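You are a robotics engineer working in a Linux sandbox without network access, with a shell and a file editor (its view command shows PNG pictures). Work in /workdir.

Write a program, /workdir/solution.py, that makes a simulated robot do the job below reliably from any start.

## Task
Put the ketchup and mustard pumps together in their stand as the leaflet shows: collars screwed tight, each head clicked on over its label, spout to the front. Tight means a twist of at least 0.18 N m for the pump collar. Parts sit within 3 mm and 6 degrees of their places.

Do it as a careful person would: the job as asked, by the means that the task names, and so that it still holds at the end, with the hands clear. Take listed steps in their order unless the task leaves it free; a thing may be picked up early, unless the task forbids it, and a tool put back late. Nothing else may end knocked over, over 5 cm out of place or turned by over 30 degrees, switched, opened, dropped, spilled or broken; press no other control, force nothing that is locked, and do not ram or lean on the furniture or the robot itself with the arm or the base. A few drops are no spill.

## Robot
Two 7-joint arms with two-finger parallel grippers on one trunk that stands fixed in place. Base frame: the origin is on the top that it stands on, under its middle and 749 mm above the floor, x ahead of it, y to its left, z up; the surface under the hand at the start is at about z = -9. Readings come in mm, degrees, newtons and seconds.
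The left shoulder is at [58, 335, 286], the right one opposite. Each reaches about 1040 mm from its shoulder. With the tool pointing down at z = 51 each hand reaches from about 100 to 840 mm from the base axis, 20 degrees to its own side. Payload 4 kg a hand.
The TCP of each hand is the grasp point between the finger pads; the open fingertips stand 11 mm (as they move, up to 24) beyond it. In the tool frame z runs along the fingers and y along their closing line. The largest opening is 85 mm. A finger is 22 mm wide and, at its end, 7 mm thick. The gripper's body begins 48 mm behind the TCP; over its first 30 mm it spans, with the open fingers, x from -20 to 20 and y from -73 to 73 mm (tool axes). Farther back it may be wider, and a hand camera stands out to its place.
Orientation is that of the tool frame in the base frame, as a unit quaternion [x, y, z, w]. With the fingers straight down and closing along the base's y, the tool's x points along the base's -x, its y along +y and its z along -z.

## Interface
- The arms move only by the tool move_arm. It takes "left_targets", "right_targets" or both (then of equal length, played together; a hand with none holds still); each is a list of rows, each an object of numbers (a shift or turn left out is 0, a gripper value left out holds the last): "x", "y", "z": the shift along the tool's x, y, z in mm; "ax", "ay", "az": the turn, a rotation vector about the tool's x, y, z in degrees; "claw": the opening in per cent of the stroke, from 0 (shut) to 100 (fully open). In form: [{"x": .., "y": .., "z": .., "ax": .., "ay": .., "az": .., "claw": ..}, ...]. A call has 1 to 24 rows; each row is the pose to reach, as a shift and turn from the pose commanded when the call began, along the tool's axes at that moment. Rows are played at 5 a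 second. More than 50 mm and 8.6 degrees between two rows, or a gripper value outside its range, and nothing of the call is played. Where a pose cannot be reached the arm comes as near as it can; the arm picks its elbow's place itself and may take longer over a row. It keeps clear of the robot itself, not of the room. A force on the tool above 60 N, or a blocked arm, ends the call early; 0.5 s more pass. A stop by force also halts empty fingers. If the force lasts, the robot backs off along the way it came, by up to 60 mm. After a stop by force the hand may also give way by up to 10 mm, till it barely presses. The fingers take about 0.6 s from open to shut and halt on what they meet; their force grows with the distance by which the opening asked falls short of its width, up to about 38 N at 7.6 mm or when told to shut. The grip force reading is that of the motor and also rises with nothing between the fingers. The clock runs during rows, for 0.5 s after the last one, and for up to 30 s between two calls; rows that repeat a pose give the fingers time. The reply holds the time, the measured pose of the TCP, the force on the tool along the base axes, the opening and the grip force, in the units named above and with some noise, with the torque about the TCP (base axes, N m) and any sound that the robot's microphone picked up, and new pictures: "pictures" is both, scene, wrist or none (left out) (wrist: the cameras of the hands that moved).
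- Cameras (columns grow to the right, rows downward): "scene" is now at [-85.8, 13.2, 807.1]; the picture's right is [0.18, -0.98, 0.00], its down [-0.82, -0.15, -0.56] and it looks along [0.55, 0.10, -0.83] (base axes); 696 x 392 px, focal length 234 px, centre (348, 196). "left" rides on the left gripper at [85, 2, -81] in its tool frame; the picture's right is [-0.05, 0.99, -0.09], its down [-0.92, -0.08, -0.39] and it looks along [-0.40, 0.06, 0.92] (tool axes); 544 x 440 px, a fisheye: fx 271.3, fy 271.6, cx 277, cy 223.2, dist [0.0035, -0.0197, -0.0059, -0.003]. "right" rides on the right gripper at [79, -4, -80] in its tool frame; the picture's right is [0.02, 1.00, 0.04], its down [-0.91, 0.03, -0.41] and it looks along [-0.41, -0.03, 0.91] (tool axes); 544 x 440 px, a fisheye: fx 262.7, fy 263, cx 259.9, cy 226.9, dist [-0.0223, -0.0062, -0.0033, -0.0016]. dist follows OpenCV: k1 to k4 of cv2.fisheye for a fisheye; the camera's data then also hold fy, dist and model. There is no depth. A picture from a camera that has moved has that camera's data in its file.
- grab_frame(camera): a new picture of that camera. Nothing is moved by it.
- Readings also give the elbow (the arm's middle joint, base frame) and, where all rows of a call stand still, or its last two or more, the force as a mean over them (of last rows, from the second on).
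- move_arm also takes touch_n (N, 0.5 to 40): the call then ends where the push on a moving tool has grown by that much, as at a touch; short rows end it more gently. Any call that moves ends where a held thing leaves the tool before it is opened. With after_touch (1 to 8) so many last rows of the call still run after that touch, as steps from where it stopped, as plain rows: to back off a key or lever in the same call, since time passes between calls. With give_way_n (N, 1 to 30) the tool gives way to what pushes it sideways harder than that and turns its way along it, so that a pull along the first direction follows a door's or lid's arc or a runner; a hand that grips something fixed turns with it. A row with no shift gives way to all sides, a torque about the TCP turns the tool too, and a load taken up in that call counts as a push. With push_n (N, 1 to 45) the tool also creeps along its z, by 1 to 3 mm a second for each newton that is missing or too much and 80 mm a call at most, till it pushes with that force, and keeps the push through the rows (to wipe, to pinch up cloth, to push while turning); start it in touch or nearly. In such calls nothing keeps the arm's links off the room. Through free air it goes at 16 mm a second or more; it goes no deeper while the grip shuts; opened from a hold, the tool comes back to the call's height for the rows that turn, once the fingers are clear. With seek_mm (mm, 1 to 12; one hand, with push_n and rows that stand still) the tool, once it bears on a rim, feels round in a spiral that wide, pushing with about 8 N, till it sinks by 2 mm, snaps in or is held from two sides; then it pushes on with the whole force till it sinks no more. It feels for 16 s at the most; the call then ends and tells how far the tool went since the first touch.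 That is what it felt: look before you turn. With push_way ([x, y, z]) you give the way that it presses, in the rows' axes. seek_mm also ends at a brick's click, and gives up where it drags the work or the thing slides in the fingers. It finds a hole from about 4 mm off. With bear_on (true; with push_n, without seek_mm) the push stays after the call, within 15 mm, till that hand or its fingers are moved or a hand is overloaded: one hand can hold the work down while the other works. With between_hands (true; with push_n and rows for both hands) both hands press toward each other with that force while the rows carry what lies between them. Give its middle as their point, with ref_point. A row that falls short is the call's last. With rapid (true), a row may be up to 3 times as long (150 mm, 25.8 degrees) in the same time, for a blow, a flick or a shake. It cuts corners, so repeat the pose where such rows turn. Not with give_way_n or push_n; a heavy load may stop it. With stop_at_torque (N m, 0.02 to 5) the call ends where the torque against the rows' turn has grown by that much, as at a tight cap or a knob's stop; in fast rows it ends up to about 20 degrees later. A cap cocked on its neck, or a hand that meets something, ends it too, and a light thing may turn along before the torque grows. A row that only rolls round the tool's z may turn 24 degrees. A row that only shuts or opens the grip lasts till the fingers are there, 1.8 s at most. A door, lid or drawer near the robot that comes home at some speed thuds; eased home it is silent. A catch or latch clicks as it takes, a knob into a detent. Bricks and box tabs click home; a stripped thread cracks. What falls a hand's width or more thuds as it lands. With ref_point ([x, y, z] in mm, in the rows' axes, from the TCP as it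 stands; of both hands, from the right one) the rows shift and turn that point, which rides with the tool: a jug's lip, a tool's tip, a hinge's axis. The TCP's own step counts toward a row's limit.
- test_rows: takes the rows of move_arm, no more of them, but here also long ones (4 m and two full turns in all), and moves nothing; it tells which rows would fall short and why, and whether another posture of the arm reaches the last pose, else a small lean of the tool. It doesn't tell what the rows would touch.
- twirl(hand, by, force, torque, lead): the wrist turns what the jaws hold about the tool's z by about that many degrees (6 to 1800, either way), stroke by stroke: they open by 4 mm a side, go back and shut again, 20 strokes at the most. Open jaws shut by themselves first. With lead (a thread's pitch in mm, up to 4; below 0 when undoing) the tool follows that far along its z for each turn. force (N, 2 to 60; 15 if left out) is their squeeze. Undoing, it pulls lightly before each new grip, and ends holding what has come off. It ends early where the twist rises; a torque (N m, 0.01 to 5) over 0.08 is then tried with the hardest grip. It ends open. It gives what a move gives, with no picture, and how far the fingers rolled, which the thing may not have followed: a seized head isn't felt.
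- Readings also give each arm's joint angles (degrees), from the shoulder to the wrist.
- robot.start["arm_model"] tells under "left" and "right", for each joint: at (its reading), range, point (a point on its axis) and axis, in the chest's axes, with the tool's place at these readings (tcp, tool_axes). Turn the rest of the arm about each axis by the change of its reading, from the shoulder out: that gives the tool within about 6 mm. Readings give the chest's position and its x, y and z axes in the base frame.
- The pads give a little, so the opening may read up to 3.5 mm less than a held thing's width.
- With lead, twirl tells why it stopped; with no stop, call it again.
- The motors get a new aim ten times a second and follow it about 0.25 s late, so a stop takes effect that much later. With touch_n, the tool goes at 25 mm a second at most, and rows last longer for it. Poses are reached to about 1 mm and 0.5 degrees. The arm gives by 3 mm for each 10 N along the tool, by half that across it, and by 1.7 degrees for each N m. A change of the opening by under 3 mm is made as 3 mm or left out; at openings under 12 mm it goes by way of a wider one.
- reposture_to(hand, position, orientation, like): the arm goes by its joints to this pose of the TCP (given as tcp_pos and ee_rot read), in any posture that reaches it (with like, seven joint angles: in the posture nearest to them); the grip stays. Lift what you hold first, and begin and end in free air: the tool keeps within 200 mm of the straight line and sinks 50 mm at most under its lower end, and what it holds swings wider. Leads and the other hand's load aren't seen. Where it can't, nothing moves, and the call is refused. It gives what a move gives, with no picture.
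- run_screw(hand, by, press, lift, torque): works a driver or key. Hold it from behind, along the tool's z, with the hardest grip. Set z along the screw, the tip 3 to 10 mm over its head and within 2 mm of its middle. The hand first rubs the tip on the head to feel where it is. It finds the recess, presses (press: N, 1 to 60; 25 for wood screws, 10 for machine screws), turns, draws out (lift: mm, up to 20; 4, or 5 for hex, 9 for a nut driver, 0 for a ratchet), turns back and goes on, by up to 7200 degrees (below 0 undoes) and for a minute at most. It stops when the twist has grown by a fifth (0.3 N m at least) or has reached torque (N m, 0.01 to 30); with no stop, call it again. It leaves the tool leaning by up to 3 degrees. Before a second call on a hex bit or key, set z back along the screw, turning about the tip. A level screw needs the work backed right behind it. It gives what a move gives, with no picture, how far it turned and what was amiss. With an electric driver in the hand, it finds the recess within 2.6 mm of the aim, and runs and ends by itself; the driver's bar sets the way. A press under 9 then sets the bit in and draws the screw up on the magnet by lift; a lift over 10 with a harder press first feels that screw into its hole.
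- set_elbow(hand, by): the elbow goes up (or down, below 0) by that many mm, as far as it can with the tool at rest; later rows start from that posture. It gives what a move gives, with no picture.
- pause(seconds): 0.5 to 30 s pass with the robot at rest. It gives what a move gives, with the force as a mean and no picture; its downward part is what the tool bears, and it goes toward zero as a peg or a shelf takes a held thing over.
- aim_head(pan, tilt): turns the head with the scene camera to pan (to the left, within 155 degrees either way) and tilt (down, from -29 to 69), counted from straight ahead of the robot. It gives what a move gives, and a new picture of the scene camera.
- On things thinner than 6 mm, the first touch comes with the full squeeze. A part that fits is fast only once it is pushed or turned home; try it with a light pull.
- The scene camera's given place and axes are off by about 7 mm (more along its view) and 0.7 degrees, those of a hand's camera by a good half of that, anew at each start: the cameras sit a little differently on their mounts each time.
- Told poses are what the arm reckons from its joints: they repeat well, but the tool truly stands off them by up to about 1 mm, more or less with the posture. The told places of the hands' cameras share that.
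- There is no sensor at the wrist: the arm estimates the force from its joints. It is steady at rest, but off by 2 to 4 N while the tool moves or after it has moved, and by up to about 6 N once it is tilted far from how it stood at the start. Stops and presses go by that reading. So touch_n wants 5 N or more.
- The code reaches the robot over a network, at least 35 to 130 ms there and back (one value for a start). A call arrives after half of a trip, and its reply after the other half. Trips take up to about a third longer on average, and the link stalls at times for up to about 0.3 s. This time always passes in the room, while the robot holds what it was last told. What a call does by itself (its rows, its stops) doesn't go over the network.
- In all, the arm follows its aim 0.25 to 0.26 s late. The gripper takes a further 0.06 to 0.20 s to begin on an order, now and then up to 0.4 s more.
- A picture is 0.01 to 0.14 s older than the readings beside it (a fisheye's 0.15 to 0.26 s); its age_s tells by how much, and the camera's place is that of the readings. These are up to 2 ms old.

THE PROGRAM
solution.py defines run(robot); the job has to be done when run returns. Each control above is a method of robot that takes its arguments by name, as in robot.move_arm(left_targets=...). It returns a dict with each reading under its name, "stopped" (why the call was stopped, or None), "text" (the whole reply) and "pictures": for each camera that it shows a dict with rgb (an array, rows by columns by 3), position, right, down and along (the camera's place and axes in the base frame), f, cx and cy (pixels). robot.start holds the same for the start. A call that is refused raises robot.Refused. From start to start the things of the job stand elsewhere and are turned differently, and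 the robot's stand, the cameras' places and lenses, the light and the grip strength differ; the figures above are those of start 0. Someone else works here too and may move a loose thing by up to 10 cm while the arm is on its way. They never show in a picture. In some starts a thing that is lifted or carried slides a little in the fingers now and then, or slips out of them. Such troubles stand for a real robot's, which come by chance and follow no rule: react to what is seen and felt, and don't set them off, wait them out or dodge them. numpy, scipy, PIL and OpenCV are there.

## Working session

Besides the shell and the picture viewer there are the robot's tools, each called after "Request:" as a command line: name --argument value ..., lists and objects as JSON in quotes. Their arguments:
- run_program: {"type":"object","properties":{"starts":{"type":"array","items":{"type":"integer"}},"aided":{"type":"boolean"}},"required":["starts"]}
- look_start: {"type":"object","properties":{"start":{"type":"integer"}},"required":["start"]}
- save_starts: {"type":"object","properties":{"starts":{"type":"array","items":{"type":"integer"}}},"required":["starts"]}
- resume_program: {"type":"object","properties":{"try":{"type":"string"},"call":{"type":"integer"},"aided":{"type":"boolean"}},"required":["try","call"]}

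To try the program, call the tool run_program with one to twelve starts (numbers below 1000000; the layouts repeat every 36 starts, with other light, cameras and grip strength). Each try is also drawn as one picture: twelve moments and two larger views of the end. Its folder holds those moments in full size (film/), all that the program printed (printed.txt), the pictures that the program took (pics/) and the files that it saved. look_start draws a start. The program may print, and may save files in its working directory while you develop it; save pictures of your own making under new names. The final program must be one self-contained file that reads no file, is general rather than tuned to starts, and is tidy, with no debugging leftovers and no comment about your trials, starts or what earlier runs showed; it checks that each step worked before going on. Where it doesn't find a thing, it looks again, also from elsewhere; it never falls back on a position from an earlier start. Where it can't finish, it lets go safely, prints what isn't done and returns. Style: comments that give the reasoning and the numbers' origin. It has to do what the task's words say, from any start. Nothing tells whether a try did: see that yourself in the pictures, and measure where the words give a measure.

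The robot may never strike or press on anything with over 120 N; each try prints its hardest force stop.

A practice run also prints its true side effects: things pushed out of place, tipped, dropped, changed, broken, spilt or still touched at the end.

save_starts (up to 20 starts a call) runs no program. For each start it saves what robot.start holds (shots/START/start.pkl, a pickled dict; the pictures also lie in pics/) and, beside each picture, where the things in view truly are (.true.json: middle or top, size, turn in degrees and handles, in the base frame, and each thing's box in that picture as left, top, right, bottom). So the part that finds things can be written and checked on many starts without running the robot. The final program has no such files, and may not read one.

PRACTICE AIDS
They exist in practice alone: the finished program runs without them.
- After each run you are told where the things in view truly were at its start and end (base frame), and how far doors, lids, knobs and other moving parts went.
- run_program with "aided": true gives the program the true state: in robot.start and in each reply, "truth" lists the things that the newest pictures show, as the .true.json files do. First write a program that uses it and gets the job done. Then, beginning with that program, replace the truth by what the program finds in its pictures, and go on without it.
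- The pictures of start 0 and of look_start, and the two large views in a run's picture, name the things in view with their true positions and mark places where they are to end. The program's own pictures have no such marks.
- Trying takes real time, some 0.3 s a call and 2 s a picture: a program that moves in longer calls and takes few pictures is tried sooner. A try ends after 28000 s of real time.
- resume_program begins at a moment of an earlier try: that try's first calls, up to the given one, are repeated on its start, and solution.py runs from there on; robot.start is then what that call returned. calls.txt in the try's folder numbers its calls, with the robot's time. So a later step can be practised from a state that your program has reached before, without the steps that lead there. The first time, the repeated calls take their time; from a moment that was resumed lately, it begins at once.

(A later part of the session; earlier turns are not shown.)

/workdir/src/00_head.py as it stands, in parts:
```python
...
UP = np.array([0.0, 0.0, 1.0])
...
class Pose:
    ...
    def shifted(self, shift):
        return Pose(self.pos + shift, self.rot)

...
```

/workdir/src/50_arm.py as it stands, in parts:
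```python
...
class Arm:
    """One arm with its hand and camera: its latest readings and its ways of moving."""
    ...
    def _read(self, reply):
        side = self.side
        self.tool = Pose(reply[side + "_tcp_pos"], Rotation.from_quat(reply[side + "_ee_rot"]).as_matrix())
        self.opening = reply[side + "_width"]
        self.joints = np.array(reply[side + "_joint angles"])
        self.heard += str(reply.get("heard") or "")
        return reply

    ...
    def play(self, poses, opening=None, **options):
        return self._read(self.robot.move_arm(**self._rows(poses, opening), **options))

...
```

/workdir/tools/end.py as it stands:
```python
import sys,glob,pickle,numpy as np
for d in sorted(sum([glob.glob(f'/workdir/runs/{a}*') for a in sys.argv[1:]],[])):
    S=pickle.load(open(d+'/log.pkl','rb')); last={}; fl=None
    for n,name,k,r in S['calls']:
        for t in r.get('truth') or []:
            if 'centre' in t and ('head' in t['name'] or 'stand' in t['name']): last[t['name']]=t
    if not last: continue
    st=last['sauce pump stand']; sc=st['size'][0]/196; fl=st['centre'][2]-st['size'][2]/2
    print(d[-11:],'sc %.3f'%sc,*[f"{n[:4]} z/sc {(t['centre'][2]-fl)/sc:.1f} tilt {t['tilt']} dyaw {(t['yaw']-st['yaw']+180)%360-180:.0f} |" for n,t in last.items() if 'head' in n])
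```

```bash
cd /workdir && cat src/25_things.py src/40_scene.py
```

```text
# ---------------------------------------------------------------- the things of the job

class Kind:
    """A sort of thing. Its frame has the origin under its axis and x along its length, to the front.

    distinct: the share of its edges that pictures usually show; mirroring steel shows fewest.
    cuts: the heights at which its cross-section is looked for.
    symmetry: the turn after which it looks the same, 0 for a round thing.
    bulk: prisms that take up room but are not drawn.
    """

    def __init__(self, name, prisms, tone=None, distinct=1, cuts=(), symmetry=0, wires=(), bulk=()):
        self.name, self.prisms, self.tone, self.distinct = name, prisms, tone, distinct
        self.cuts, self.symmetry = cuts, symmetry
        self.drawn, self.solids = [*prisms, *wires], [*prisms, *bulk]
        self.height = max(prism.top for prism in prisms)
        self.skin = np.vstack([solid.rims for solid in self.solids])
        self.radius = norm(self.skin[:, :2]).max()


def tube(width, bottom, top, *bore):
    return Prism(Outline(width), bottom, top, *map(Outline, bore))


def pump_head(name, tone):
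    return Kind(name, [tube(23.5, 0, 12), tube(35, 12, 25.5), tube(31, 25.5, 27.5)], tone, 0.45, [20], 360,
                wires=[Wire([(18, 0, 19), (76, 0, 19), (88, 0, 6)], 10)],
                bulk=[Prism(Outline(78, 10, 4, at=(54, 0)), 3, 23)])


# Sizes as the hand cameras measure them. One factor for all of them is measured at the stand and the jars.
BAYS = [Outline(120, 59.2, 2, at=(0, side * 49.2)) for side in (1, -1)]
STAND = Kind("stand", [Prism(Outline(141.5, 195), 0, 57), Prism(Outline(137, 190.5), 57, 59, *BAYS)],
             STEEL, 0.6, [58], 180)
JAR = Kind("jar", [Prism(Outline(118, 57, 5), 2.4, 98, Outline(112, 51, 2))], WHITE, 0.6, [97], 180)
LID = Kind("lid", [Prism(Outline(119.8, 58.8), 6.2, 9.2), tube(36.2, 9.8, 25.7, 27.8)], DARK, 0.55, [8, 25], 180,
           bulk=[Prism(Outline(110, 49), 0, 6)])
BARREL = Kind("barrel", [tube(25.5, 1, 108), tube(33, 108, 120, 21.8)], STEEL, 0.4, [119])
SPRING = Kind("spring", [tube(17.3, 0.5, 58.5)], COILS, 0.4, [25, 40, 55])
PLUNGER = Kind("plunger", [tube(19.8, 1, 11.8), tube(12, 11.8, 85), tube(9.3, 85, 95.7)], WHITE, 0.5, [35, 55, 75, 94])
COLLAR = Kind("collar", [tube(45, 1, 25.8, 12.5)], DARK, 0.55, [25])
MUSTARD_HEAD, KETCHUP_HEAD = HEADS = pump_head("mustard head", YELLOW), pump_head("ketchup head", RED)
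TRAY = Kind("tray", [Prism(Outline(274, 215, 10), 1, 8, Outline(265, 206, 6))], TEAL, 0.5, [7], 180)
TRAY_FLOOR = 4
SOCKETS = {part: Kind("tray socket", [tube(bore + 6, 0, height, bore)], TEAL, 0.55, [height - 0.5])
           for part, bore, height in ((BARREL, 28, 24.5), (PLUNGER, 22.5, 14), (SPRING, 20.5, 14))}

# How many there are of each part, the most striking first: what is found no longer misleads the search for the rest.
PARTS = {JAR: 2, LID: 2, COLLAR: 2, BARREL: 2, MUSTARD_HEAD: 1, KETCHUP_HEAD: 1, PLUNGER: 2, SPRING: 2}

# The ways in which a part can rest on a level top, upright first: the height of its origin, and its turn.
RESTS = {kind: [Pose()] + [Pose(height * UP, rot) for height, rot in fallen] for kinds, fallen in [
    ([JAR], [(28.5, about_x(90)), (59, about_y(-90))]),
    ([LID], []),
    ([BARREL], [(12.7, about_y(-88))]),
    ([SPRING], [(9, about_y(-90))]),
    ([PLUNGER], [(10.6, about_y(-93))]),
    ([COLLAR], [(22.5, about_y(-90))]),
    (HEADS, [(15, about_y(6) @ about_x(77)), (15, about_y(6) @ about_x(-77)), (27.5, about_x(180))]),
] for kind in kinds}

# The leaflet's steps. Heights are those over the table, measured on a built pump.
Step = collections.namedtuple("Step", [
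    "kinds",
    "base",     # what the part is centred on
    "home",     # where its foot ends; for a collar, before it is screwed down
    "slack",    # how far over that it may first bear: a jar on its bay's walls, a head on its catch
    "entry",    # where its foot can first meet what is built already
    "ledge",    # what the fingertips have to stay above
    "width",    # how thick the part is where it is gripped
    "depth",    # how far below its top the fingertips go
])
STEPS = [Step([JAR], STAND, 6, 9, 59, 59, 57, 28),
         Step([LID], JAR, 98, 3, 104, 107, 36, 13.5),
         Step([BARREL], LID, 15, 4, 123.5, 123.5, 33, 13),
         Step([SPRING], BARREL, 20, 4, 135, 135, 18, 14),
         Step([PLUNGER], BARREL, 79, 6, 135, 135, 12, 30),
         Step([COLLAR], PLUNGER, 119, 3, 175, 107, 45, 17),
         Step(HEADS, PLUNGER, 165, 7.5, 175, 139, 35, 18)]
STEP_OF = {kind: step for step in STEPS for kind in step.kinds}


class Thing:
    """One thing of a kind, where it is and how large."""

    def __init__(self, kind, pose, scale):
        self.kind, self.pose, self.scale = kind, pose, scale

    def at(self, pose):
        return Thing(self.kind, pose, self.scale)

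    def outer(self, points):
        return self.pose.outer(self.scale * np.asarray(points))

    def inner(self, points):
        return self.pose.inner(points) / self.scale

    @property
    def middle(self):
        return self.outer(UP * self.kind.height / 2)

    @property
    def skin(self):
        return self.outer(self.kind.skin)

    @property
    def fallen(self):
        return self.pose.tilt > 45

    @property
    def turning(self):
        """Whether it is free to be turned about x, y and z: what stands level stays so."""
        if self.pose.tilt > 3:
            return np.array([not self.fallen or self.kind.symmetry > 0, 1, 1], float)
        return np.array([0, 0, self.kind.symmetry > 0], float)

    @property
    def extent(self):
        return self.scale * np.hypot(self.kind.radius, self.kind.height / 2)

    def distance(self, points):
        local = self.inner(points)
        return self.scale * np.min([solid.distance(local) for solid in self.kind.solids], 0)

    def hides(self, eye, points, prisms):
        return np.any([prism.hides(self.inner(eye), self.inner(points)) for prism in prisms], 0)

    def edges(self, eye, others):
        """Points on the edges that show from eye, their directions and the way into the material."""
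        found = [np.stack(np.broadcast_arrays(*edge)) for shape in self.kind.drawn for edge in shape.edges(self.inner(eye))]
        points, tangents, inward = np.concatenate(found, 1)
        points, sight = self.outer(points), unit(self.middle - eye)
        shown = ~self.hides(eye, points, self.kind.prisms)
        for other in others:
            if norm(np.cross(other.middle - eye, sight)) < self.extent + other.extent:
                shown &= ~other.hides(eye, points, other.kind.solids)
        self.group = np.concatenate([[k] * e.shape[1] for k, e in enumerate(found)])[shown]  # DEBUG
        return points[shown], tangents[shown] @ self.pose.rot.T, inward[shown] @ self.pose.rot.T


def move_together(things, pose):
    """Puts the first of the things at a pose, and takes the others along."""
    move = pose @ things[0].pose.inverse()
    for thing in things:
        thing.pose = move @ thing.pose
# ---------------------------------------------------------------- what is known about the table

# Grades of support. A real thing has 0.7 to 1.2, a look-alike under 0.55, an empty place about 0.15.
CLEARLY_THERE, CREDIBLE, STILL_THERE, GONE = 0.85, 0.62, 0.5, 0.3
CLEARLY_BETTER = 0.12
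SEATED = 4.5    # mm; the cameras judge heights to 2, and a part that hangs on a rim stands 6 too high or more


class Scene:
    """The stand, the loose parts, the parts that are built in, and what else is in the way."""

    def __init__(self):
        self.stand = None
        self.pumps = {}     # for each kind of head: the parts built in over its label so far
        self.bays = {}      # for each kind of head: its bay's outline in the stand
        self.loose, self.trays, self.sockets, self.leaflet = [], [], [], []

    @property
    def floor(self):
        return self.stand.pose.pos[2]

    @property
    def built(self):
        return [part for parts in self.pumps.values() for part in parts]

    def things(self, *but):
        everything = [self.stand, *self.built, *self.loose, *self.trays, *self.sockets, *self.leaflet]
        return [thing for thing in everything if thing and thing not in but]

    def solid_things(self, *but):
        """The things in which no other part can stand."""
        return self.things(*self.trays, *self.sockets, *but)

    def missing(self, kind):
        return PARTS[kind] - sum(thing.kind is kind for thing in self.things())

    def seat(self, kind, bay):
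        """Where a part belongs, if all were true to the drawing."""
        return Pose(self.stand.outer(lifted(self.bays[bay].at, STEP_OF[kind].home)), self.stand.pose.rot)

    def next_kinds(self):
        """For the bays that the leaflet's present step isn't done for: the kind of part that they need."""
        done = min(map(len, self.pumps.values()))
        return {bay: bay if step.kinds is HEADS else step.kinds[0]
                for bay, pump in self.pumps.items() if len(pump) == done for step in STEPS[done:done + 1]}

    def views_of(self, thing, views):
        """The six nearest views in which most of the thing is in the picture and hidden by nothing but what it sits in."""
        others = [other for other in self.things(thing) if other.distance(thing.skin).min() > 3]

        def is_clear(view):
            shown = view.shows(view.pixels(thing.edges(view.camera.pos, others)[0]))
            return shown.sum() > 0.6 * len(thing.edges(view.camera.pos, [])[0])

        near = [view for view in views if norm(view.camera.pos - thing.middle) < 600]
        return list(itertools.islice(filter(is_clear, sorted(near, key=lambda v: norm(v.camera.pos - thing.middle))), 6))

    def credible(self, guesses, views, rivals, rise=2.0, size=0, askew=0):
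        """Those guesses that hold up in two views or more and stand in no rival, fitted, the best first."""
        known, fits, found = self.things(), [], []
        for guess in guesses:
            showing = self.views_of(guess, views)
            if len(showing) >= 2:
                level = fit(guess, showing, known, (2, 2, rise), 3 * guess.turning, size)
                fits.append(level)
                if askew and GONE < level[1] < CLEARLY_THERE:   # it may rest on a rim or another part
                    tilted = fit(level[0], showing, known, (2, 2, 4), (askew, askew, 3))[0]
                    tilted, support = fit(tilted, showing, known, (1, 1, 2), (askew / 2, askew / 2, 1))
                    fits.append((tilted, support - CLEARLY_BETTER))
        note("credible", guesses and guesses[0].kind.name, [(t.middle.round(), round(t.pose.tilt), round(s, 2)) for t, s in fits if s > .5])  # DEBUG
        for thing, support in sorted(fits, key=lambda pair: -pair[1]):
            if support > CREDIBLE and all(other.distance(thing.skin).min() > -2 and norm(other.middle - thing.middle) > 15
                                          for other in rivals + found):
                found.append(thing)
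        return found

    def search(self, sample, views, count, but=()):
        eyes = np.array([view.camera.pos[:2] for view in views])
        sample = sample.at(sample.pose.shifted(sample.middle * (-1, -1, 0)))
        return likely_places(sample, views, self.solid_things(*but), eyes.min(0) - 250, eyes.max(0) + 250, count)

    def find_stand(self, views):
        """The stand gives the table's height (to begin with, that of the robot's own foot) and the things' size."""
        for stand in self.credible(self.search(Thing(STAND, Pose(-5 * UP), 1), views, 4), views, [], rise=4, size=3):
            stand = fit(stand, self.views_of(stand, views), [], (1, 1, 2), (0, 0, 1), 1)[0]
            if self.read_labels(stand, views):
                return True
        return False

    def read_labels(self, stand, views):
        """Takes the stand over, with x to its front, if one long face clearly has a yellow and a red label."""
        label = np.stack(np.meshgrid(71, np.linspace(-36, 36, 13), np.linspace(16, 44, 6)), -1)[:, 0]
        readings = []
        for half_turn, bays in itertools.product((0, 180), (BAYS, BAYS[::-1])):
            turned = stand.at(stand.pose @ Pose(rot=about_z(half_turn)))
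            facing = [view for view in views if turned.inner(view.camera.pos)[0] > 130]
            matches = []
            for head, bay in zip(HEADS, bays):
                pixels = [view.pixels(turned.outer(label + lifted(bay.at, 0))) for view in facing]
                matches.append(max([0] + [(head.tone(view.colours(spots)) * view.shows(spots)).mean()
                                          for view, spots in zip(facing, pixels)]))
            readings.append((np.prod(matches), turned, dict(zip(HEADS, bays))))
        second, best = sorted(readings, key=lambda reading: reading[0])[-2:]
        note("labels", [round(r[0], 3) for r in readings], stand.scale)  # DEBUG
        if best[0] > 2 * second[0] + 0.03:
            _, self.stand, self.bays = best
            self.pumps = {head: [] for head in HEADS}
        return self.stand is not None

    def find_leaflet(self, points):
        """The leaflet is the one large sloping face with print on it. It is kept as a flight of steps that holds it."""
        points = points[(points[:, 2] > self.floor + 25) & (points[:, 2] < self.floor + 280)]
        dice, face = np.random.default_rng(0), points[:0]
        for a, b, c in points[dice.integers(len(points), size=(300, 3))] if len(points) else []:
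            normal = unit(np.cross(b - a, c - a))
            on_it = points[(abs((points - a) @ normal) < 3) & (norm(points - (a + b + c) / 3) < 260)]
            if 0.25 < abs(normal[2]) < 0.7 and len(on_it) > len(face):
                face = on_it
        if len(face) < 30:
            return
        normal = np.linalg.svd(face - face.mean(0), full_matrices=False)[2][2]
        normal *= np.sign(normal[2])
        slope = norm(normal[:2]) / normal[2]
        frame = Pose(face.mean(0), about_z(heading(normal))).at_height(self.floor)
        left, right = np.percentile(frame.inner(face)[:, 1], [99, 1])
        foot = frame @ Pose([(face[:, 2].mean() - self.floor) / slope, (left + right) / 2, 0])
        # It is up to 420 wide, 195 deep and 270 tall, with 25 blank at each side; what wasn't seen may lie at either end.
        width = 420 + max(370 - (left - right), 0)
        steps = [Prism(Outline(200 - z / slope, width, at=(-95 - z / slope / 2, 0)), z, z + 30) for z in range(0, 270, 30)]
        self.leaflet = [Thing(Kind("leaflet", steps), foot, 1)]

    def resting(self, kind, rest, place):
        """A part that rests in one of its ways at a place, which is a level pose."""
        return Thing(kind, place @ Pose(self.stand.scale * rest.pos, rest.rot), self.stand.scale)

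    def find_parts(self, views):
        """Looks for every part that isn't accounted for: first for all that stand level, then for any others."""
        place = Pose((self.floor + TRAY_FLOOR / 2) * UP)
        on_peg = Pose(4 * UP, about_y(2.5))     # halfway: a head nods by 1 degree, and by 4 where a peg lifts it 6 mm
        level = [(kind, on_peg if kind in HEADS else Pose(), 0) for kind in PARTS]
        for kind, rest, askew in level + [(kind, rest, 8) for kind in PARTS for rest in RESTS[kind][::-1]]:
            if self.missing(kind):
                guesses = self.search(self.resting(kind, rest, place), views, 10 if kind.radius < 15 else 5)
                found = self.credible(guesses, views, self.solid_things(), 4 if askew or kind in HEADS else 2, askew=askew)
                self.loose += found[:self.missing(kind)]

    def find_trays(self, views):
        """Rims and sockets are in the fingers' way. A socket with a part in it is hard to spot, so each part is tried."""
        tray = self.resting(TRAY, Pose(), Pose(self.floor * UP))
        self.trays += self.credible(self.search(tray, views, 3), views, self.trays, rise=1)
        for guest, kind in SOCKETS.items():
            sample = self.resting(kind, Pose(TRAY_FLOOR * UP), tray.pose)
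            filled = [sample.at(sample.pose.shifted(part.pose.pos * (1, 1, 0))) for part in self.loose if part.kind is guest]
            self.sockets += self.credible(self.search(sample, views, 8) + filled, views, self.sockets, rise=1)

    def free_places(self):
        """Up to eight level places with much room round them. Between the things there is surely table."""
        corners = np.vstack([thing.skin[:, :2] for thing in self.things()]).astype(np.float32)
        hull, lines = cv2.convexHull(corners), map(np.arange, corners.min(0), corners.max(0), (15, 15))
        grid = lifted(np.array([xy for xy in itertools.product(*lines) if cv2.pointPolygonTest(hull, xy, True) > 30]), self.floor)
        room = np.min([thing.distance(grid + 8 * UP) for thing in self.things()], 0)
        places = []
        while len(places) < 8 and room.max() > 25:
            spot = grid[room.argmax()]
            on_tray = any(TRAY.prisms[0].outline.distance(tray.inner(spot)) < 0 for tray in self.trays)
            places.append(spot + TRAY_FLOOR * on_tray * UP)
            room[norm(grid - spot) < 90] = 0
        return places

    def track(self, things, views, shift, angle, in_hand, free=True):
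        """Moves things, as one body, to where the views show them. Tells whether they are still near where they were.

        Things that aren't free, but held in place by others, are moved only on the strength of a clear view.
        """
        first, *riders = things
        others, angle = self.things(*things) + in_hand, angle * first.turning
        fitted, support = fit(first, views, others, shift, angle, riders=riders)
        if free and support < CLEARLY_THERE:    # a long thing that was moved lengthwise still fits in part
            farther = fit(first, views, others, np.multiply(shift, (4, 4, 1)), angle * (1, 1, 3), riders=riders)
            if farther[1] > max(support + CLEARLY_BETTER, CREDIBLE):
                fitted, support = farther
        compare(f"x{len(things)} {support:.2f} moved {fitted.middle - first.middle}", fitted)  # DEBUG
        if support < (STILL_THERE if free else CLEARLY_THERE):
            return False
        move_together(things, fitted.pose)
        return True

    def support(self, thing, views):
        """How well a thing still shows where it was; 1 if the views can't tell."""
        clear = self.views_of(thing, views)
        return fit(thing, clear, self.things(thing), (1, 1, 0.5), (0, 0, 0.5))[1] if clear else 1

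    def find_stand_again(self, views):
        """For a stand that was pushed aside with all in it; that won't have turned its front to the back."""
        load, fits = [self.stand, *self.built], []
        for guess in self.search(self.stand.at(Pose(self.floor * UP)), views, 5, but=load):
            yaw = self.stand.pose.yaw + wrap(guess.pose.yaw - self.stand.pose.yaw, 180)
            stand, *riders = copies = [thing.at(thing.pose) for thing in load]
            move_together(copies, Pose(guess.pose.pos, about_z(yaw)))
            near = sorted(views, key=lambda view: norm(view.camera.pos - stand.middle))[:4]
            fits.append(fit(stand, near, self.things(*load), (3, 3, 0), (0, 0, 3), riders=riders))
        stand, support = max(fits, key=lambda pair: pair[1], default=(None, 0))
        if support > CREDIBLE:
            move_together(load, stand.pose)

    def take_stock(self, views):
        """Forgets what these views no longer show in its place, and looks for all that is missing."""
        for bay, pump in self.pumps.items():    # measuring begins anew from the drawing, lest errors add up
            for part in pump:
                part.pose = Pose(self.seat(part.kind, bay).pos, part.pose.rot).at_height(part.pose.pos[2])
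        clear = self.views_of(self.stand, views)
        if clear and not self.track([self.stand, *self.built], clear, (3, 3, 0), 2, []):
            self.find_stand_again(views)
        for things, least in ((self.loose, CREDIBLE), (self.trays, STILL_THERE), (self.sockets, GONE)):
            things[:] = [thing for thing in things if self.support(thing, views) > least]
        for bay, kind in self.next_kinds().items():     # what left the hand over its seat may well be in it
            if self.missing(kind) and kind is not SPRING:
                seated = Thing(kind, self.seat(kind, bay), self.stand.scale)
                self.pumps[bay] += [part for part in self.credible([seated], views, [])
                                    if norm(part.pose.pos - seated.pose.pos) < SEATED + 5 * (kind in HEADS)]
        self.find_parts(views)
        self.find_trays(views)
```

```bash
cd /workdir && cat src/60_plan.py; cat dev/log.py; cat tools/lg.sh
```

```text
# ---------------------------------------------------------------- planning grips and ways

# The robot's own parts that stand on the table, with some room round them.
MAST = Thing(Kind("mast", [tube(124, -20, 900)]), Pose(), 1)
ARM_FOOT = Kind("arm's foot", [tube(104, -20, 345)])
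RESTING_ARM = Kind("resting arm", [Prism(Outline(460, 116, 55, at=(175, 0)), 280, 900),
                                   Prism(Outline(220, 180, 80, at=(430, 0)), 300, 900)])

FIRST_LIFT = 32     # mm; out of the deepest socket
OVERLOOK = 60       # mm over a goal from which the camera sees it past the fingers and what they hold
LEANS = sorted(range(-56, 57, 8), key=abs)

Plan = collections.namedtuple("Plan", "cost arm part grip bay")


class Grip:
    """A way to hold a part: the tool's pose in the part's frame, the width between the pads, and the opening to come with."""

    def __init__(self, part, tips, width, gap):
        """tips: the tool's axes and the place midway between the fingertips, in the part's frame."""
        self.width, self.opening = width, width + 2 * gap
        # At a fallen part, the fingertips have to stay off what it lies on.
        corners = (part.pose @ tips).outer([(x, side * (self.opening / 2 + 7), 0) for x in (-11, 11) for side in (-1, 1)])
        lift = max(part.skin[:, 2].min() + 1.5 - corners[:, 2].min(), 0) if part.fallen else 0
        self.tool = tips.shifted(lift * UP @ part.pose.rot) @ Pose(-finger_reach(width) * UP)


def grip_at_top(part, spot, width, yaw, lean, gap):
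    # A leaning pad reaches deepest with a corner, 11 mm off its middle. Its middle line crosses the part's
    # axis a little behind the tip, so that it still bears on a good length.
    depth, angle = part.scale * STEP_OF[part.kind].depth + 6 * part.fallen, np.radians(abs(lean))
    behind = min(depth / 2, 8)
    crossing = part.scale * np.array([*spot, part.kind.height]) - (depth - behind * np.cos(angle) - 11 * np.sin(angle)) * UP
    return Grip(part, Pose(crossing, hand_down(yaw, lean)) @ Pose(behind * UP), width, gap)


def grips(part, lean):
    """The ways to hold a part for building it in, at a given lean to its axis, each with a cost for being awkward.

    A fallen part needs no others: a hand that leans by 45 degrees to take it leans as much when the part is upright.
    """
    width = part.scale * STEP_OF[part.kind].width
    if part.kind is JAR:    # across its width, else by a wall
        holds = [((x, 0), width, yaw, abs(x) / 20) for x in (0, -22, 22) for yaw in (0, 180)]
        holds += [((0, y), 3, yaw, 4) for y in (-27, 27) for yaw in (0, 180)]
        holds += [((x, 0), 3, yaw, 5) for x in (-57.5, 57.5) for yaw in (90, 270)]
    elif part.kind in HEADS:    # the spout has to pass between the fingers, best toward the camera
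        holds = [((0, 0), width, yaw + off, abs(off) / 30 + yaw / 360) for yaw in (0, 180) for off in range(-39, 40, 13)]
    else:
        holds = [((0, 0), width, yaw, 0) for yaw in range(0, 360, 15)]
    return [(cost + (gap < 7) + abs(lean) / 16, grip_at_top(part, spot, width, yaw, lean, gap))
            for spot, width, yaw, cost in holds for gap in (7, 4.5)]


def shifting_grips(part):
    """More ways to hold a part, good enough to move and turn it: a head by its spout, a fallen rod by its middle."""
    if part.kind in HEADS:
        spot, width = np.array([40, 0, 19]), 10
        rots = [about_x(roll) @ hand_down(yaw, lean) for roll in range(0, 360, 12) for yaw in (0, 180) for lean in (0, -20, 20)]
    elif part.fallen and not part.kind.symmetry:
        spot = part.kind.height / 2 * UP
        width = max(2 * prism.outline.radius for prism in part.kind.prisms if prism.bottom < spot[2] < prism.top)
        rots = [hand_down(yaw, lean + more) for yaw, lean in ((0, 90), (180, -90)) for more in (0, -20, 20)]
    else:
        return []
    return [(gap < 7, Grip(part, Pose(part.scale * spot, rot) @ Pose(7 * UP), part.scale * width, gap))
            for rot in rots for gap in (7, 3)]


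@functools.lru_cache(None)
def hand_cloud(opening):
    """The hand's surface, thinned to one point in each 5 mm cell; the outermost, which lie lowest, are kept."""
    points = np.vstack(hand_pieces(opening))
    points = points[np.argsort(-abs(points[:, :2]).sum(1) - points[:, 2])]
    return points[np.unique(np.rint(points / 5), axis=0, return_index=True)[1]]


def clearance(points, obstacles, enough):
    """The least distance between points and obstacles, as far as it is under enough."""
    low, high = points.min(0), points.max(0)
    for thing in obstacles:
        middle, extent = thing.middle, thing.extent + max(enough, 0)
        if norm(np.clip(middle, low, high) - middle) < extent:
            near = points[((points - middle) ** 2).sum(1) < extent ** 2]
            enough = thing.distance(near).min(initial=enough)
    return enough


def squeeze_cost(room):
    """Nothing for 9 mm of room or more; under 1.5 mm, which is how well things are measured, it won't do."""
    return max(9 - room, 0) ** 2 / 7 if room > 1.5 else np.inf


class Planner:
    """Chooses grips and ways for one arm."""

    def __init__(self, scene, arm, other):
        self.scene, self.arm = scene, arm
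        foot = Pose(other.shoulder, about_z(other.sign * REST_AZIMUTH)).at_height(0)
        self.robot_parts = [MAST, Thing(ARM_FOOT, foot, 1), Thing(RESTING_ARM, foot, 1)]
        self.own_foot = Thing(ARM_FOOT, Pose(arm.shoulder).at_height(0), 1)

    def room(self, pose, opening, held=None, but=(), enough=9):
        """How far the hand, what it holds (given in the tool's frame) and the arm's links stay off everything."""
        obstacles, cloud = self.scene.things(*but) + self.robot_parts, hand_cloud(round(opening))
        over_table = pose.outer(cloud[cloud[:, 2] < -15])[:, 2].min() - self.scene.floor - TRAY_FLOOR   # all but the pads
        if held:
            cloud = np.vstack([cloud, held.skin])
        # The links are 46 mm in radius, and the elbow may stray from where it is reckoned.
        return min(over_table, clearance(pose.outer(cloud), obstacles + [self.own_foot], enough),
                   clearance(self.arm.links(pose), obstacles, enough + 56) - 56)

    def strain(self, pose):
        """A cost for working at a pose: a wrist rolled far, or a wrist or elbow so straight that small moves spin it."""
        if not self.arm.reaches([pose, pose.shifted(20 * UP)]):
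            return np.inf
        twist, bend, roll = abs(self.arm.posture(pose)[4:])
        stretch = norm(self.arm.wrist(pose))
        return roll / 150 + (max(roll, twist, 125) - 125) / 8 + max(20 - bend, 0) / 5 + max(stretch - 715, 0) / 7

    def way(self, start, end, opening, held=None, margin=25):
        """Up, across and down: three paths, the middle one above any loose part and clear of all by the margin."""
        hang = 25 if not held else max(25, end.pos[2] - end.outer(held.skin)[:, 2].min())
        heights = np.arange(max(start.pos[2], end.pos[2], self.scene.floor + 145 + hang), 480, 30)
        for straighten, z in itertools.product((False, True), heights):
            corners = [start.at_height(z), end.at_height(z)]
            if straighten:  # a hand that leans far may not get round with its wrist
                corners[1:1] = [Pose(corner.pos, hand_down(corner.yaw)) for corner in corners]
            across = [pose for a, b in zip(corners, corners[1:]) for pose in self.arm.arc(a, b)]
            down = self.arm.arc(corners[-1], end)
            if self.arm.reaches(across + down) and all(self.room(pose, opening, held, enough=margin + 1) > margin
                                                       for pose in across):
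                return self.arm.arc(start, corners[0]), across, down
        return None

    @staticmethod
    def let_go_height(part, tool, grip):
        """How far above its seat the fingers have to let go of a part. tool: their pose in the part's frame."""
        step = STEP_OF[part.kind]
        lowest = tool.outer(hand_cloud(round(grip.width)))[:, 2].min()
        return max(part.scale * (step.ledge - step.home) + 2 - lowest, 0)

    def settings(self, part, grip, bay):
        """The ways to set a gripped part in, the best first: cost, its turn in the seat, and the tool's pose over it."""
        step, found = STEP_OF[part.kind], []
        entry, let_go = part.scale * (step.entry - step.home), self.let_go_height(part, grip.tool, grip)
        for yaw in range(0, 360, part.kind.symmetry or 30):
            tool = self.scene.seat(part.kind, bay) @ Pose(rot=about_z(yaw)) @ grip.tool
            cost = max(self.strain(tool.shifted(rise * UP)) for rise in (let_go, entry))
            if cost < np.inf:
                cost += squeeze_cost(self.room(tool.shifted((let_go + 7) * UP), grip.opening))
                found.append((cost, yaw, tool.shifted((entry + OVERLOOK) * UP)))
        return sorted((setting for setting in found if setting[0] < np.inf), key=lambda setting: setting[0])

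    def pickups(self, part, choices, failed, limit, but=()):
        """Those of some grips, with their costs, that can be taken where the part is. failed: tool poses to shun."""
        for cost, grip in choices:
            tool = part.pose @ grip.tool
            lean, slope = 180 - tool.tilt, np.degrees(np.arcsin(abs(tool.rot[2, 1]) - 1e-9))
            if lean < 60:
                cost += lean / 16 + slope / 3 + self.strain(tool) + 6 * sum(
                    arm is self.arm and norm(tool.pos - pose.pos) < 25 and tool.angle_to(pose) < 25 for arm, pose in failed)
                if cost < limit() and part.distance(tool.outer(hand_cloud(round(grip.opening)))).min() > 1:
                    cost += squeeze_cost(self.room(tool, grip.opening, but=(part, *but)))
                    if cost < limit():
                        yield cost, grip

    def best_plan(self, part, bay, failed, limit):
        """The cheapest plan to bring a part to a bay, if one costs less than limit."""
        best = None
        for lean in LEANS:
            choices = grips(part, lean) if abs(lean) / 8 < limit and not (part.fallen and part.kind in HEADS) else []
            choices.sort(key=lambda choice: choice[0] + self.strain(part.pose @ choice[1].tool))
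            for cost, grip in self.pickups(part, choices, failed, lambda: limit):
                held, raised = part.at(grip.tool.inverse()), (part.pose @ grip.tool).shifted(FIRST_LIFT * UP)
                for more, _, over in self.settings(part, grip, bay)[:3]:
                    if cost + more < limit and self.way(raised, over, grip.width, held):
                        limit = cost + more
                        best = Plan(limit, self.arm, part, grip, bay)
        return best

    def best_shift(self, part, failed, limit):
        """The cheapest way just to pick a part up, as a plan without a bay."""
        best, choices = None, shifting_grips(part) or [choice for lean in LEANS for choice in grips(part, lean)]
        for limit, grip in self.pickups(part, choices, failed, lambda: limit):
            best = Plan(limit, self.arm, part, grip, None)
        return best

    def put_downs(self, held, grip):
        """Where a held part can be put down: as it would lie there and the tool's pose; the nearer upright, the sooner."""
        places = self.scene.free_places()
        for rest in RESTS[held.kind]:
            found = []
            for place, yaw in itertools.product(places, range(0, 360, 30)):
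                part = self.scene.resting(held.kind, rest, Pose(place, about_z(yaw)))
                part.pose = part.pose.shifted((place - part.skin.mean(0)) * (1, 1, 0))
                tool = part.pose @ held.pose.inverse()
                if tool.tilt > 120 and (cost := self.strain(tool)) < np.inf:
                    room = self.room(tool, grip.opening, held, enough=20)
                    found.append((cost + squeeze_cost(room) + (20 - room) / 10, part, tool))
            yield from (entry[1:] for entry in sorted(found, key=lambda entry: entry[0])[:30] if entry[0] < np.inf)
import pickle,time,traceback
np.set_printoptions(suppress=True,precision=1,linewidth=250)
_F=None; _S=dict(truth=[],n=0,calls=[],job=None,pic=0)
def note(*a):
    if _F: print('   ',' '.join(' '.join(map(str,a)).replace('array','').replace('np.float64','').split()),file=_F,flush=True)
def compare(label,th):
    c=th.outer([37.5*(th.kind in HEADS),0,th.kind.height/2]); key=th.kind.name.split()
    T=[t for t in _S['truth'] or [] if t['name'].endswith(key[-1]) and key[0] in t['name'] and 'centre' in t]; s=''
    if T:
        t=min(T,key=lambda t:norm(c-t['centre'])); s='err %s yaw %.1f tilt %.1f/%s'%(c-t['centre'],wrap(th.pose.yaw-t['yaw']+90,180)*(th.kind.symmetry>0),th.pose.tilt,t['tilt'])
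    note(th.kind.name,label,s); _S.setdefault('fits',[]).append((_S['pic'],th.kind.name,label,th.pose.pos,th.pose.rot,th.scale))
class _Spy:
    def __init__(s,r): s._r=r; s.start=r.start; s.Refused=r.Refused
    def __getattr__(s,name):
        def f(**k):
            r=getattr(s._r,name)(**k); _S['n']+=1
            if name=='test_rows':
                if 'short' in r['text']: note(r['text'])
                return r
            side=k.get('hand') or ('left' if 'left_targets' in k else 'right')
            if r.get('pictures'): _S['truth']=r.get('truth'); _S['pic']=_S['n']
            _S['calls'].append((_S['n'],name,k,{a:({c:{x:y for x,y in p.items() if x!='rgb'} for c,p in b.items()} if a=='pictures' else b) for a,b in r.items()}))
            ex={a:b for a,b in r.items() if b is not None and "joints allow" not in a and not a.startswith(('left_','right_','chest','head pan','text','truth','pictures')) and a!='t'}
            print(_S['n'],r['t'],side[0],name[:4],len(k.get(side+'_targets',[])),{a:b for a,b in k.items() if 'targets' not in a and a not in('hand','position','like','orientation','push_way')} or '',r[side+'_tcp_pos'],'w',r[side+'_width'],'F',r[side+'_ft_force'],str({a:str(b).replace("stopped in ","").replace("the force on the tool","F")[:70] for a,b in ex.items()}) if ex else '',file=_F,flush=True)
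            return r
        return f
_run=run; _init=Job.__init__
def _keep(self,robot): _init(self,robot); _S['job']=self
Job.__init__=_keep
def run(robot):
    global _F
    _F=open('log.txt','w')
    try: _run(_Spy(robot))
    except Exception as e: traceback.print_exc(file=_F); print('EXC',repr(e)[:200])
    finally:
        j=_S.pop('job'); _S['arms']={a.side:(a.camera_error.pos,a.camera_error.rot,a.white) for a in j.arms}; _F.flush()
        pickle.dump(_S,open('log.pkl','wb'))
#!/bin/bash
# lg.sh rundir pattern before after
sed -E 's/\{"(left|right) joints allow[^]]*\](, )?/{/; s/ \{\}$//' $1/log.txt | grep -B${3:-0} -A${4:-0} -E "$2" | cut -c1-${5:-190}
```

```bash
cd /workdir && grep -n "PLAN\|SETBACK" runs/020_start17/log.txt | cut -c1-160 | head -50; tools/lg.sh runs/020_start17 "PLAN mustard head" 0 70 170 | head -90
```

```text
76:    PLAN jar left mustard head cost 0.3 lean 0/0 width 55 open 69
114:    PLAN jar left ketchup head cost 0.4 lean 0/0 width 55 open 69
151:    PLAN lid left ketchup head cost 0.3 lean 0/0 width 35 open 49
190:    PLAN lid left mustard head cost 0.4 lean 0/0 width 35 open 49
229:    PLAN barrel left mustard head cost 0.1 lean 0/0 width 32 open 46
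267:    PLAN barrel right ketchup head cost 0.0 lean 0/0 width 32 open 46
308:    PLAN spring right ketchup head cost 0.1 lean 0/0 width 17 open 31
344:    PLAN spring left mustard head cost 0.1 lean 0/0 width 17 open 31
382:    PLAN plunger left mustard head cost 0.0 lean 0/0 width 12 open 26
424:    PLAN plunger left ketchup head cost 0.1 lean 0/0 width 12 open 26
464:    PLAN collar left mustard head cost 0.2 lean 0/0 width 43 open 57
473:    SETBACK the collar is not where it should be
491:    PLAN collar left mustard head cost 0.4 lean 0/0 width 43 open 57
548:    PLAN collar right ketchup head cost 1.4 lean 8/8 width 43 open 57
607:    PLAN ketchup head right ketchup head cost 0.6 lean 2/0 width 34 open 48
665:    PLAN mustard head left mustard head cost 0.4 lean 2/0 width 34 open 48
706:    SETBACK the mustard head is not where it should be
791:    SETBACK no mustard head is in sight and in reach
877:    SETBACK no mustard head is in sight and in reach
963:    SETBACK no mustard head is in sight and in reach
1049:    SETBACK no mustard head is in sight and in reach
1135:    SETBACK no mustard head is in sight and in reach
1221:    SETBACK no mustard head is in sight and in reach
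1307:    SETBACK no mustard head is in sight and in reach
    PLAN mustard head left mustard head cost 0.4 lean 2/0 width 34 open 48
637 934.8 r move 23  [378.8, -615.5, 326.7] w 12.4 F [2.6, -3.6, 1.2] 
639 937.0 l move 8  [578.9, 567.6, 328.6] w 48.4 F [-1.0, -2.5, -3.2] 
641 938.8 l move 6  [577.7, 568.4, 170.6] w 48.4 F [-0.3, -1.9, -2.6] 
642 939.6 l move 1 {'pictures': 'wrist'} [577.9, 568.0, 171.5] w 48.4 F [-0.2, -2.7, -2.4] 
    mustard head x1 1.15 moved [-0.9 0.2 0. ] err [-0.3 -0. 0.6] yaw -0.2 tilt 2.5/4
    mustard head x1 1.15 moved [0. 0. 0.1] err [-0.3 0. 0.7] yaw -0.2 tilt 2.5/4
644 941.5 l move 6  [577.7, 568.9, 71.8] w 48.4 F [-0.6, 0.4, -3.4] 
645 942.2 l move 1 {'pictures': 'wrist'} [577.7, 568.8, 72.3] w 48.4 F [-1.0, 0.4, -3.1] 
    mustard head x1 1.06 moved [-0. -0.1 0. ] err [-0.3 -0.2 0.7] yaw -0.4 tilt 2.5/4
    mustard head x1 1.10 moved [0.1 0. 0.2] err [-0.2 -0.2 0.9] yaw -0.3 tilt 2.5/4
647 943.5 l move 3  [577.4, 568.0, 61.6] w 48.4 F [-1.1, -1.5, -1.4] 
648 945.3 l move 6 {'touch_n': 8} [577.6, 568.0, 38.3] w 48.4 F [-2.2, -2.0, -2.2] 
649 947.2 l move 2  [577.6, 568.1, 38.3] w 34.0 F [-2.2, -1.8, -2.3] 
651 948.8 l move 5  [578.0, 568.5, 70.5] w 34.0 F [-0.2, -1.7, -3.9] 
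653 951.0 l move 8  [576.7, 568.1, 257.3] w 34.0 F [-0.9, -1.8, -2.5] 
655 954.5 l move 14  [478.6, 236.3, 256.6] w 34.0 F [-0.4, -1.5, -3.4] 
656 955.2 l move 1 {'pictures': 'wrist'} [478.4, 236.3, 256.2] w 34.0 F [-0.3, -1.8, -2.8] 
    mustard head held 0 [0.96, 0.97, 0.97] foot moved [-0.5 -0.1 0.2] err [-1. -0. 0.2] yaw 0.4 tilt 0.1/1
    stand x14 1.07 moved [0.2 0.2 0. ] err [-0.2 -0.8 0.5] yaw -0.3 tilt 0.0/0
    jar x6 1.22 moved [ 0.1 -0.4 0. ] err [-0.6 -0.1 -0.9] yaw 0.8 tilt 0.0/0
    plunger x1 0.00 moved [0. 0. 0.] err [ 0.3 0.2 -0.6] yaw 0.0 tilt 0.0/0
658 957.0 l move 4  [478.5, 237.5, 209.9] w 34.0 F [-0.9, -2.7, -1.7] 
659 957.8 l move 1 {'pictures': 'wrist'} [478.8, 237.4, 210.5] w 34.0 F [-0.7, -2.9, -1.6] 
    mustard head held 0 [0.98, 0.98, 1.0] foot moved [-0.4 0.3 0.5] err [-1.5 -0.2 0.3] yaw 0.5 tilt 0.3/1
    stand x14 1.03 moved [-0.3 -0. 0. ] err [-0.5 -0.8 0.5] yaw -0.3 tilt 0.0/0
    jar x6 1.25 moved [-0. -0.2 0. ] err [-0.9 -0.3 -0.9] yaw 0.8 tilt 0.0/0
    plunger x1 0.42 moved [ 0. -0.4 0. ] err [ 0. -0.4 -0.6] yaw 0.0 tilt 0.0/0
661 959.4 l move 3  [479.1, 237.3, 203.6] w 34.0 F [-3.3, -1.6, -2.2] 
662 961.4 l move 7 {'touch_n': 8} [478.9, 237.0, 195.7] w 34.0 F [-1.7, -1.3, 2.9] 
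663 962.8 l move 8 {'touch_n': 8} [479.1, 236.8, 195.2] w 34.0 F [-0.3, -1.7, 0.1] {'stopped': 'row 4 (left hand): F changed by as much as was asked; the commanded po', '
664 964.5 l move 8 {'touch_n': 8} [479.0, 237.2, 195.2] w 34.0 F [-1.2, -1.6, -2.4] {'stopped': 'row 5 (left hand): F changed by as much as was asked; the commanded po', 
665 966.6 l move 8 {'push_n': 16} [480.1, 236.7, 194.2] w 34.0 F [-3.5, -1.5, 16.2] 
666 968.8 l move 8 {'push_n': 4} [478.4, 237.5, 194.2] w 34.0 F [-0.9, -1.2, 3.7] 
    set in mustard head (0, 0) short 5.3 let_go 0.0 True
667 970.4 l move 2  [478.4, 237.5, 194.3] w 48.4 F [-1.5, -1.8, -2.2] 
669 971.8 l move 4  [476.8, 237.3, 240.9] w 48.4 F [-0.8, 0.4, -2.6] {'heard': 'thud'}
670 972.6 l move 1 {'pictures': 'wrist'} [477.0, 237.2, 241.0] w 48.4 F [-0.8, 0.3, -2.6] 
672 974.2 l move 5  [478.7, 237.1, 304.3] w 48.4 F [-0.7, -0.8, -3.3] 
673 975.0 l move 1 {'pictures': 'wrist'} [478.8, 237.1, 303.9] w 48.4 F [-0.5, -0.9, -3.4] 
    mustard head x1 0.12 moved [-0.8 1.2 1.6] err [-253.6 375.8 904.1] yaw 34.5 tilt 0.0/173
    SETBACK the mustard head is not where it should be
675 976.3 l move 3  [478.8, 237.2, 315.4] w 48.4 F [-1.2, -1.7, -3.6] 
677 978.1 l move 6  [358.6, 195.5, 314.6] w 85.2 F [0.6, -1.4, -3.1] 
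678 978.9 l move 1 {'pictures': 'wrist'} [358.9, 195.5, 315.0] w 85.2 F [0.8, -0.9, -2.7] 
680 980.7 l move 6  [389.7, 328.2, 314.7] w 85.2 F [-0.1, -2.8, -2.3] 
681 981.5 l move 1 {'pictures': 'wrist'} [389.6, 328.4, 314.7] w 85.2 F [-0.2, -3.0, -2.3] 
683 984.1 l move 6  [540.3, 347.4, 315.0] w 85.2 F [-1.3, -1.6, -3.3] 
684 985.6 l move 1 {'pictures': 'wrist'} [540.2, 347.4, 315.1] w 85.2 F [-1.1, -1.5, -3.4] 
686 987.8 l move 8  [484.5, 111.2, 314.8] w 85.2 F [-1.0, -2.0, -2.8] 
687 988.6 l move 1 {'pictures': 'wrist'} [484.4, 111.4, 314.5] w 85.2 F [-0.6, -2.2, -2.3] 
    stand x14 1.00 moved [0.3 0.5 0. ] err [-0.2 -0.3 0.5] yaw -0.0 tilt 0.0/0
    credible mustard head []
    credible mustard head []
    credible mustard head []
    credible mustard head []
    credible mustard head []
    credible mustard head []
    credible tray [(([547., 506., 0.]), 0, (1.1))]
    credible tray socket [(([565., -35., 11.]), 0, (1.07)), (([582., 442., 11.]), 0, (1.02)), (([561., -89., 12.]), 0, (0.57))]
    credible tray socket [(([564., -96., 6.]), 0, (1.01)), (([623., -35., 7.]), 0, (0.81)), (([585., 503., 6.]), 0, (0.96)), (([641., 439., 6.]), 0, (0.88))]
    credible tray socket [(([564., -95., 6.]), 0, (1.02)), (([623., -35., 7.]), 0, (1.02)), (([584., 502., 6.]), 0, (1.0)), (([641., 439., 6.]), 0, (1.16))]
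689 999.9 l move 19  [473.5, 535.0, 314.9] w 85.2 F [-1.9, -1.5, -1.8] 
690 1000.7 l move 1 {'pictures': 'wrist'} [473.6, 534.8, 315.0] w 85.2 F [-1.6, -1.6, -2.0] 
692 1002.9 l move 8  [468.7, 689.5, 314.4] w 85.2 F [-2.5, -1.7, -3.7] 
693 1003.7 l move 1 {'pictures': 'wrist'} [468.9, 689.5, 315.4] w 85.2 F [-1.4, -2.1, -2.5] 
695 1005.7 l move 7  [638.7, 580.1, 316.3] w 85.2 F [-1.5, -1.2, -4.0] 
696 1006.5 l move 1 {'pictures': 'wrist'} [638.6, 580.2, 316.2] w 85.2 F [-0.4, -2.3, -2.9] 
698 1009.0 l move 9  [749.0, 332.3, 314.1] w 85.2 F [-0.7, -0.6, -2.8] 
699 1009.8 l move 1 {'pictures': 'wrist'} [748.8, 332.6, 314.2] w 85.2 F [-1.0, -0.3, -2.9] 
701 1011.8 l move 7  [707.7, 166.3, 315.5] w 85.2 F [-1.9, -1.5, -3.0] 
```

```bash
cd /workdir && cat dev/exp1.py; ls runs/020_start17/ runs/020_start17/film | head -40; cat runs/020_start17/printed.txt | tail -20 | cut -c1-300; sed -n 655,672p runs/020_start17/calls.txt | cut -c1-200; python3 tools/stat.py 020 -v | head -70; python3 tools/end.py 020 | head -30
```

```text
def note(*a): pass
def compare(*a): pass
def run(robot):
    arm=Arm.__new__(Arm); import pickle
    arm.robot,arm.side,arm.sign,arm.heard=robot,'right',-1,''
    arm.shoulder=np.array([58,-335,286.]); arm.upper,arm.fore,arm.hand=421,314.4,309.5; arm._read(robot.start)
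    r=arm.play([arm.tool],pictures='wrist')
    def show(lbl,r):
        print(lbl,r['right_tcp_pos'],r['right_ft_force'],r.get('heard'),r['stopped'] and 'stop',[(t['centre'],t['tilt'],t['foot_top_z']) for t in r['truth'] if ('head' in t['name'] or 'plun' in t['name']) and 'centre' in t and abs(t['centre'][0]-arm.tool.pos[0]-15)<25 and t['centre'][2]>100])
    show('begin',r)
    h=[t for t in r['truth'] if 'head' in t['name'] and abs(t['centre'][0]-arm.tool.pos[0]-15)<25 and t['centre'][2]>100][0]
    R=about_z(h['yaw']-90); top=np.array(h['centre'])-R@[37.8,0,-14]
    yaw=min((h['yaw']-90,h['yaw']+90),key=lambda y:abs(wrap(y-arm.tool.yaw)))
    tool=Pose(top+24*UP,hand_down(yaw))
    arm.follow([tool.at_height(arm.tool.pos[2])],opening=12)
    arm.plumb(tool.shifted(15*UP)); arm.feel(tool.shifted(-8*UP),1.5)
    show('touch',arm.play([arm.tool]))
    for f in (15,22,28,34,40,45):
        show(f,arm.play([arm.tool]*6,push_n=f))
    show('still',arm.play([arm.tool]))
    for k in range(4): show('up3',arm.play([arm.tool.shifted(3*UP)]))
    show('up40',arm.play([arm.tool.shifted(40*UP)]))
    show('up40',arm.play([arm.tool.shifted(40*UP)]))
runs/020_start17/:
calls.txt
film
film.png
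log.pkl
log.txt
pics
printed.txt
solution.py

runs/020_start17/film:
00_0s.png
01_57s.png
02_95s.png
03_177s.png
04_277s.png
05_422s.png
06_578s.png
07_906s.png
08_1115s.png
09_1380s.png
10_1614s.png
11_1929s.png
Setback: the collar is not where it should be.
Setback: the mustard head is not where it should be.
Setback: no mustard head is in sight and in reach.
Setback: no mustard head is in sight and in reach.
Setback: no mustard head is in sight and in reach.
Setback: no mustard head is in sight and in reach.
Setback: no mustard head is in sight and in reach.
Setback: no mustard head is in sight and in reach.
Setback: no mustard head is in sight and in reach.
Not done: building in the mustard pump's head.
655 954.5 s move_arm
656 955.2 s move_arm
657 955.7 s test_rows
658 957.0 s move_arm
659 957.8 s move_arm
660 958.2 s test_rows
661 959.4 s move_arm
662 961.4 s move_arm
663 962.8 s move_arm
664 964.5 s move_arm
665 966.6 s move_arm
666 968.8 s move_arm
667 970.4 s move_arm
668 970.4 s test_rows
669 971.8 s move_arm
670 972.6 s move_arm
671 972.6 s test_rows
672 974.2 s move_arm
jar 16 [0.3 0.6 1.1 1.4 1.9] seated [-0.5 -0.3  0.5] [0.6 0.8 1.9]
lid 16 [-0.6  0.1  0.5  0.9  1.2] seated [-0.3 -1.1 -1. ] [0.8 0.8 1.1]
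barrel 16 [-1.3 -0.3  0.1  0.7  0.8] seated [-0.3 -1.1  0.5] [1.  1.  2.6]
spring 16 [-1.6 -0.7 -0.5  0.3  0.8] seated
plunger 16 [-1.  -0.2  0.6  1.3  1.7] seated [-0.6 -0.3 -1.2] [0.6 1.3 2.1]
collar 16 [-0.7 -0.1  1.1  2.2  2.6] seated [-0.3 -0.3 -0.8] [0.7 0.5 2.4]
rolled 16 [ 884.   932.  1097.5 1311.  1313. ] seated
head 16 [0.  3.2 4.8 5.8 6.2] seated [ 0.4 -0.4  1.1] [2.5 2.3 6.1]
020/11 jar held 1 [0.57, 0.82, 0.82] foot moved [-0.5 0. 4.7] err [0.5 0.3 0.1] yaw 0.3 tilt 0.4/1
020/11 neighbour mustard head 0.59
020/11 neighbour mustard head 0.57
020/11 press_home 0.2 True snap
020/11 press_home 0.2 True snap
020/16 press_home -1.0 True snap
020/16 press_home 0.1 True
020/17 press_home -0.9 True snap
020/18 press_home 0.1 True snap
020/18 press_home -0.1 True snap
020/19 press_home 0.7 True snap
020/19 press_home 0.2 True snap
020/36 press_home 0.3 True snap
020/36 press_home -0.0 True snap
020/43 jar held 1 [0.69, 0.96, 0.96] foot moved [-0.4 0.5 6.7] err [-1.2 -1.1 -0. ] yaw -0.3 tilt 0.2/0
020/43 spring held 1 [0.87, 1.09, 1.09] foot moved [-1.1 1. 2.9] err [-1.5 -0.5 -1.8] yaw 0.0 tilt 0.4/0
020/43 press_home -0.5 True snap
020/43 press_home -0.6 True snap
020/49 press_home 0.5 True snap
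020/49 press_home 1.0 True snap
020_start11 sc 0.954 ketc z/sc 179.2 tilt 1 dyaw 0 | must z/sc 179.2 tilt 1 dyaw 0 |
020_start16 sc 0.980 ketc z/sc 177.6 tilt 2 dyaw 0 | must z/sc 178.6 tilt 1 dyaw 0 |
020_start17 sc 0.969 ketc z/sc 177.9 tilt 1 dyaw -1 | must z/sc -752.5 tilt 173 dyaw -35 |
020_start18 sc 0.959 ketc z/sc 178.3 tilt 1 dyaw 0 | must z/sc 178.3 tilt 1 dyaw 0 |
020_start19 sc 0.980 ketc z/sc 178.6 tilt 1 dyaw -1 | must z/sc 178.6 tilt 1 dyaw 0 |
020_start36 sc 1.005 ketc z/sc 178.6 tilt 1 dyaw 0 | must z/sc 178.6 tilt 1 dyaw 0 |
020_start43 sc 0.949 ketc z/sc 178.1 tilt 1 dyaw 0 | must z/sc 178.1 tilt 1 dyaw 0 |
020_start49 sc 1.000 ketc z/sc 177.5 tilt 2 dyaw -2 | must z/sc 178.5 tilt 1 dyaw -1 |
```

```bash
cd /workdir && cat tools/build.sh && cat > dev/exp2.py <<'EOF'
def note(*a): pass
def compare(*a): pass
def run(robot):
    arm=Arm.__new__(Arm)
    arm.robot,arm.side,arm.sign,arm.heard=robot,'left',1,''
    arm.shoulder=np.array([58,335,286.]); arm.upper,arm.fore,arm.hand=421,314.4,309.5; arm._read(robot.start)
    def show(lbl,r):
        print(lbl,r['t'],r['left_tcp_pos'],r['left_width'],r['left_ft_force'],r.get('heard'),r['stopped'] and 'stop',[(t['name'][-6:],t['centre'],t['tilt']) for t in r['truth'] if ('mustard' in t['name'] and 'head' in t['name'] or 'plun' in t['name'] and 'centre' in t and abs(t['centre'][1]-237)<25) and 'centre' in t])
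    show('begin',arm.play([arm.tool],pictures='both'))
    for w in (33,37,41,48):
        show(w,arm.play([arm.tool]*2,w,pictures='both'))
    show('up',arm.play([arm.tool.shifted(10*UP)],pictures='both'))
    show('up',arm.play([arm.tool.shifted(20*UP)],pictures='both'))
    show('up',arm.play([arm.tool.shifted(20*UP)],pictures='both'))
EOF
tools/build.sh dev/exp2.py
```

```text
#!/bin/bash
# build.sh [dev file ...]   (no args or 'final': final build without DEBUG lines)
cd /workdir; python3 - "$@" <<'P'
import glob,sys
t='\n\n'.join(open(f).read().strip('\n')+'\n' for f in sorted(glob.glob('src/*.py')))
open('sol.py','w').write(t+'\ndef note(*a): pass\ndef compare(*a): pass\n')
if sys.argv[1:]==['final']: open('solution.py','w').write(''.join(l for l in t.splitlines(True) if not l.rstrip().endswith('# DEBUG')))
elif sys.argv[1:]: open('solution.py','w').write(t+''.join('\n\n'+open(f).read() for f in sys.argv[1:]))
P
python3 -c "import sol,solution"
```

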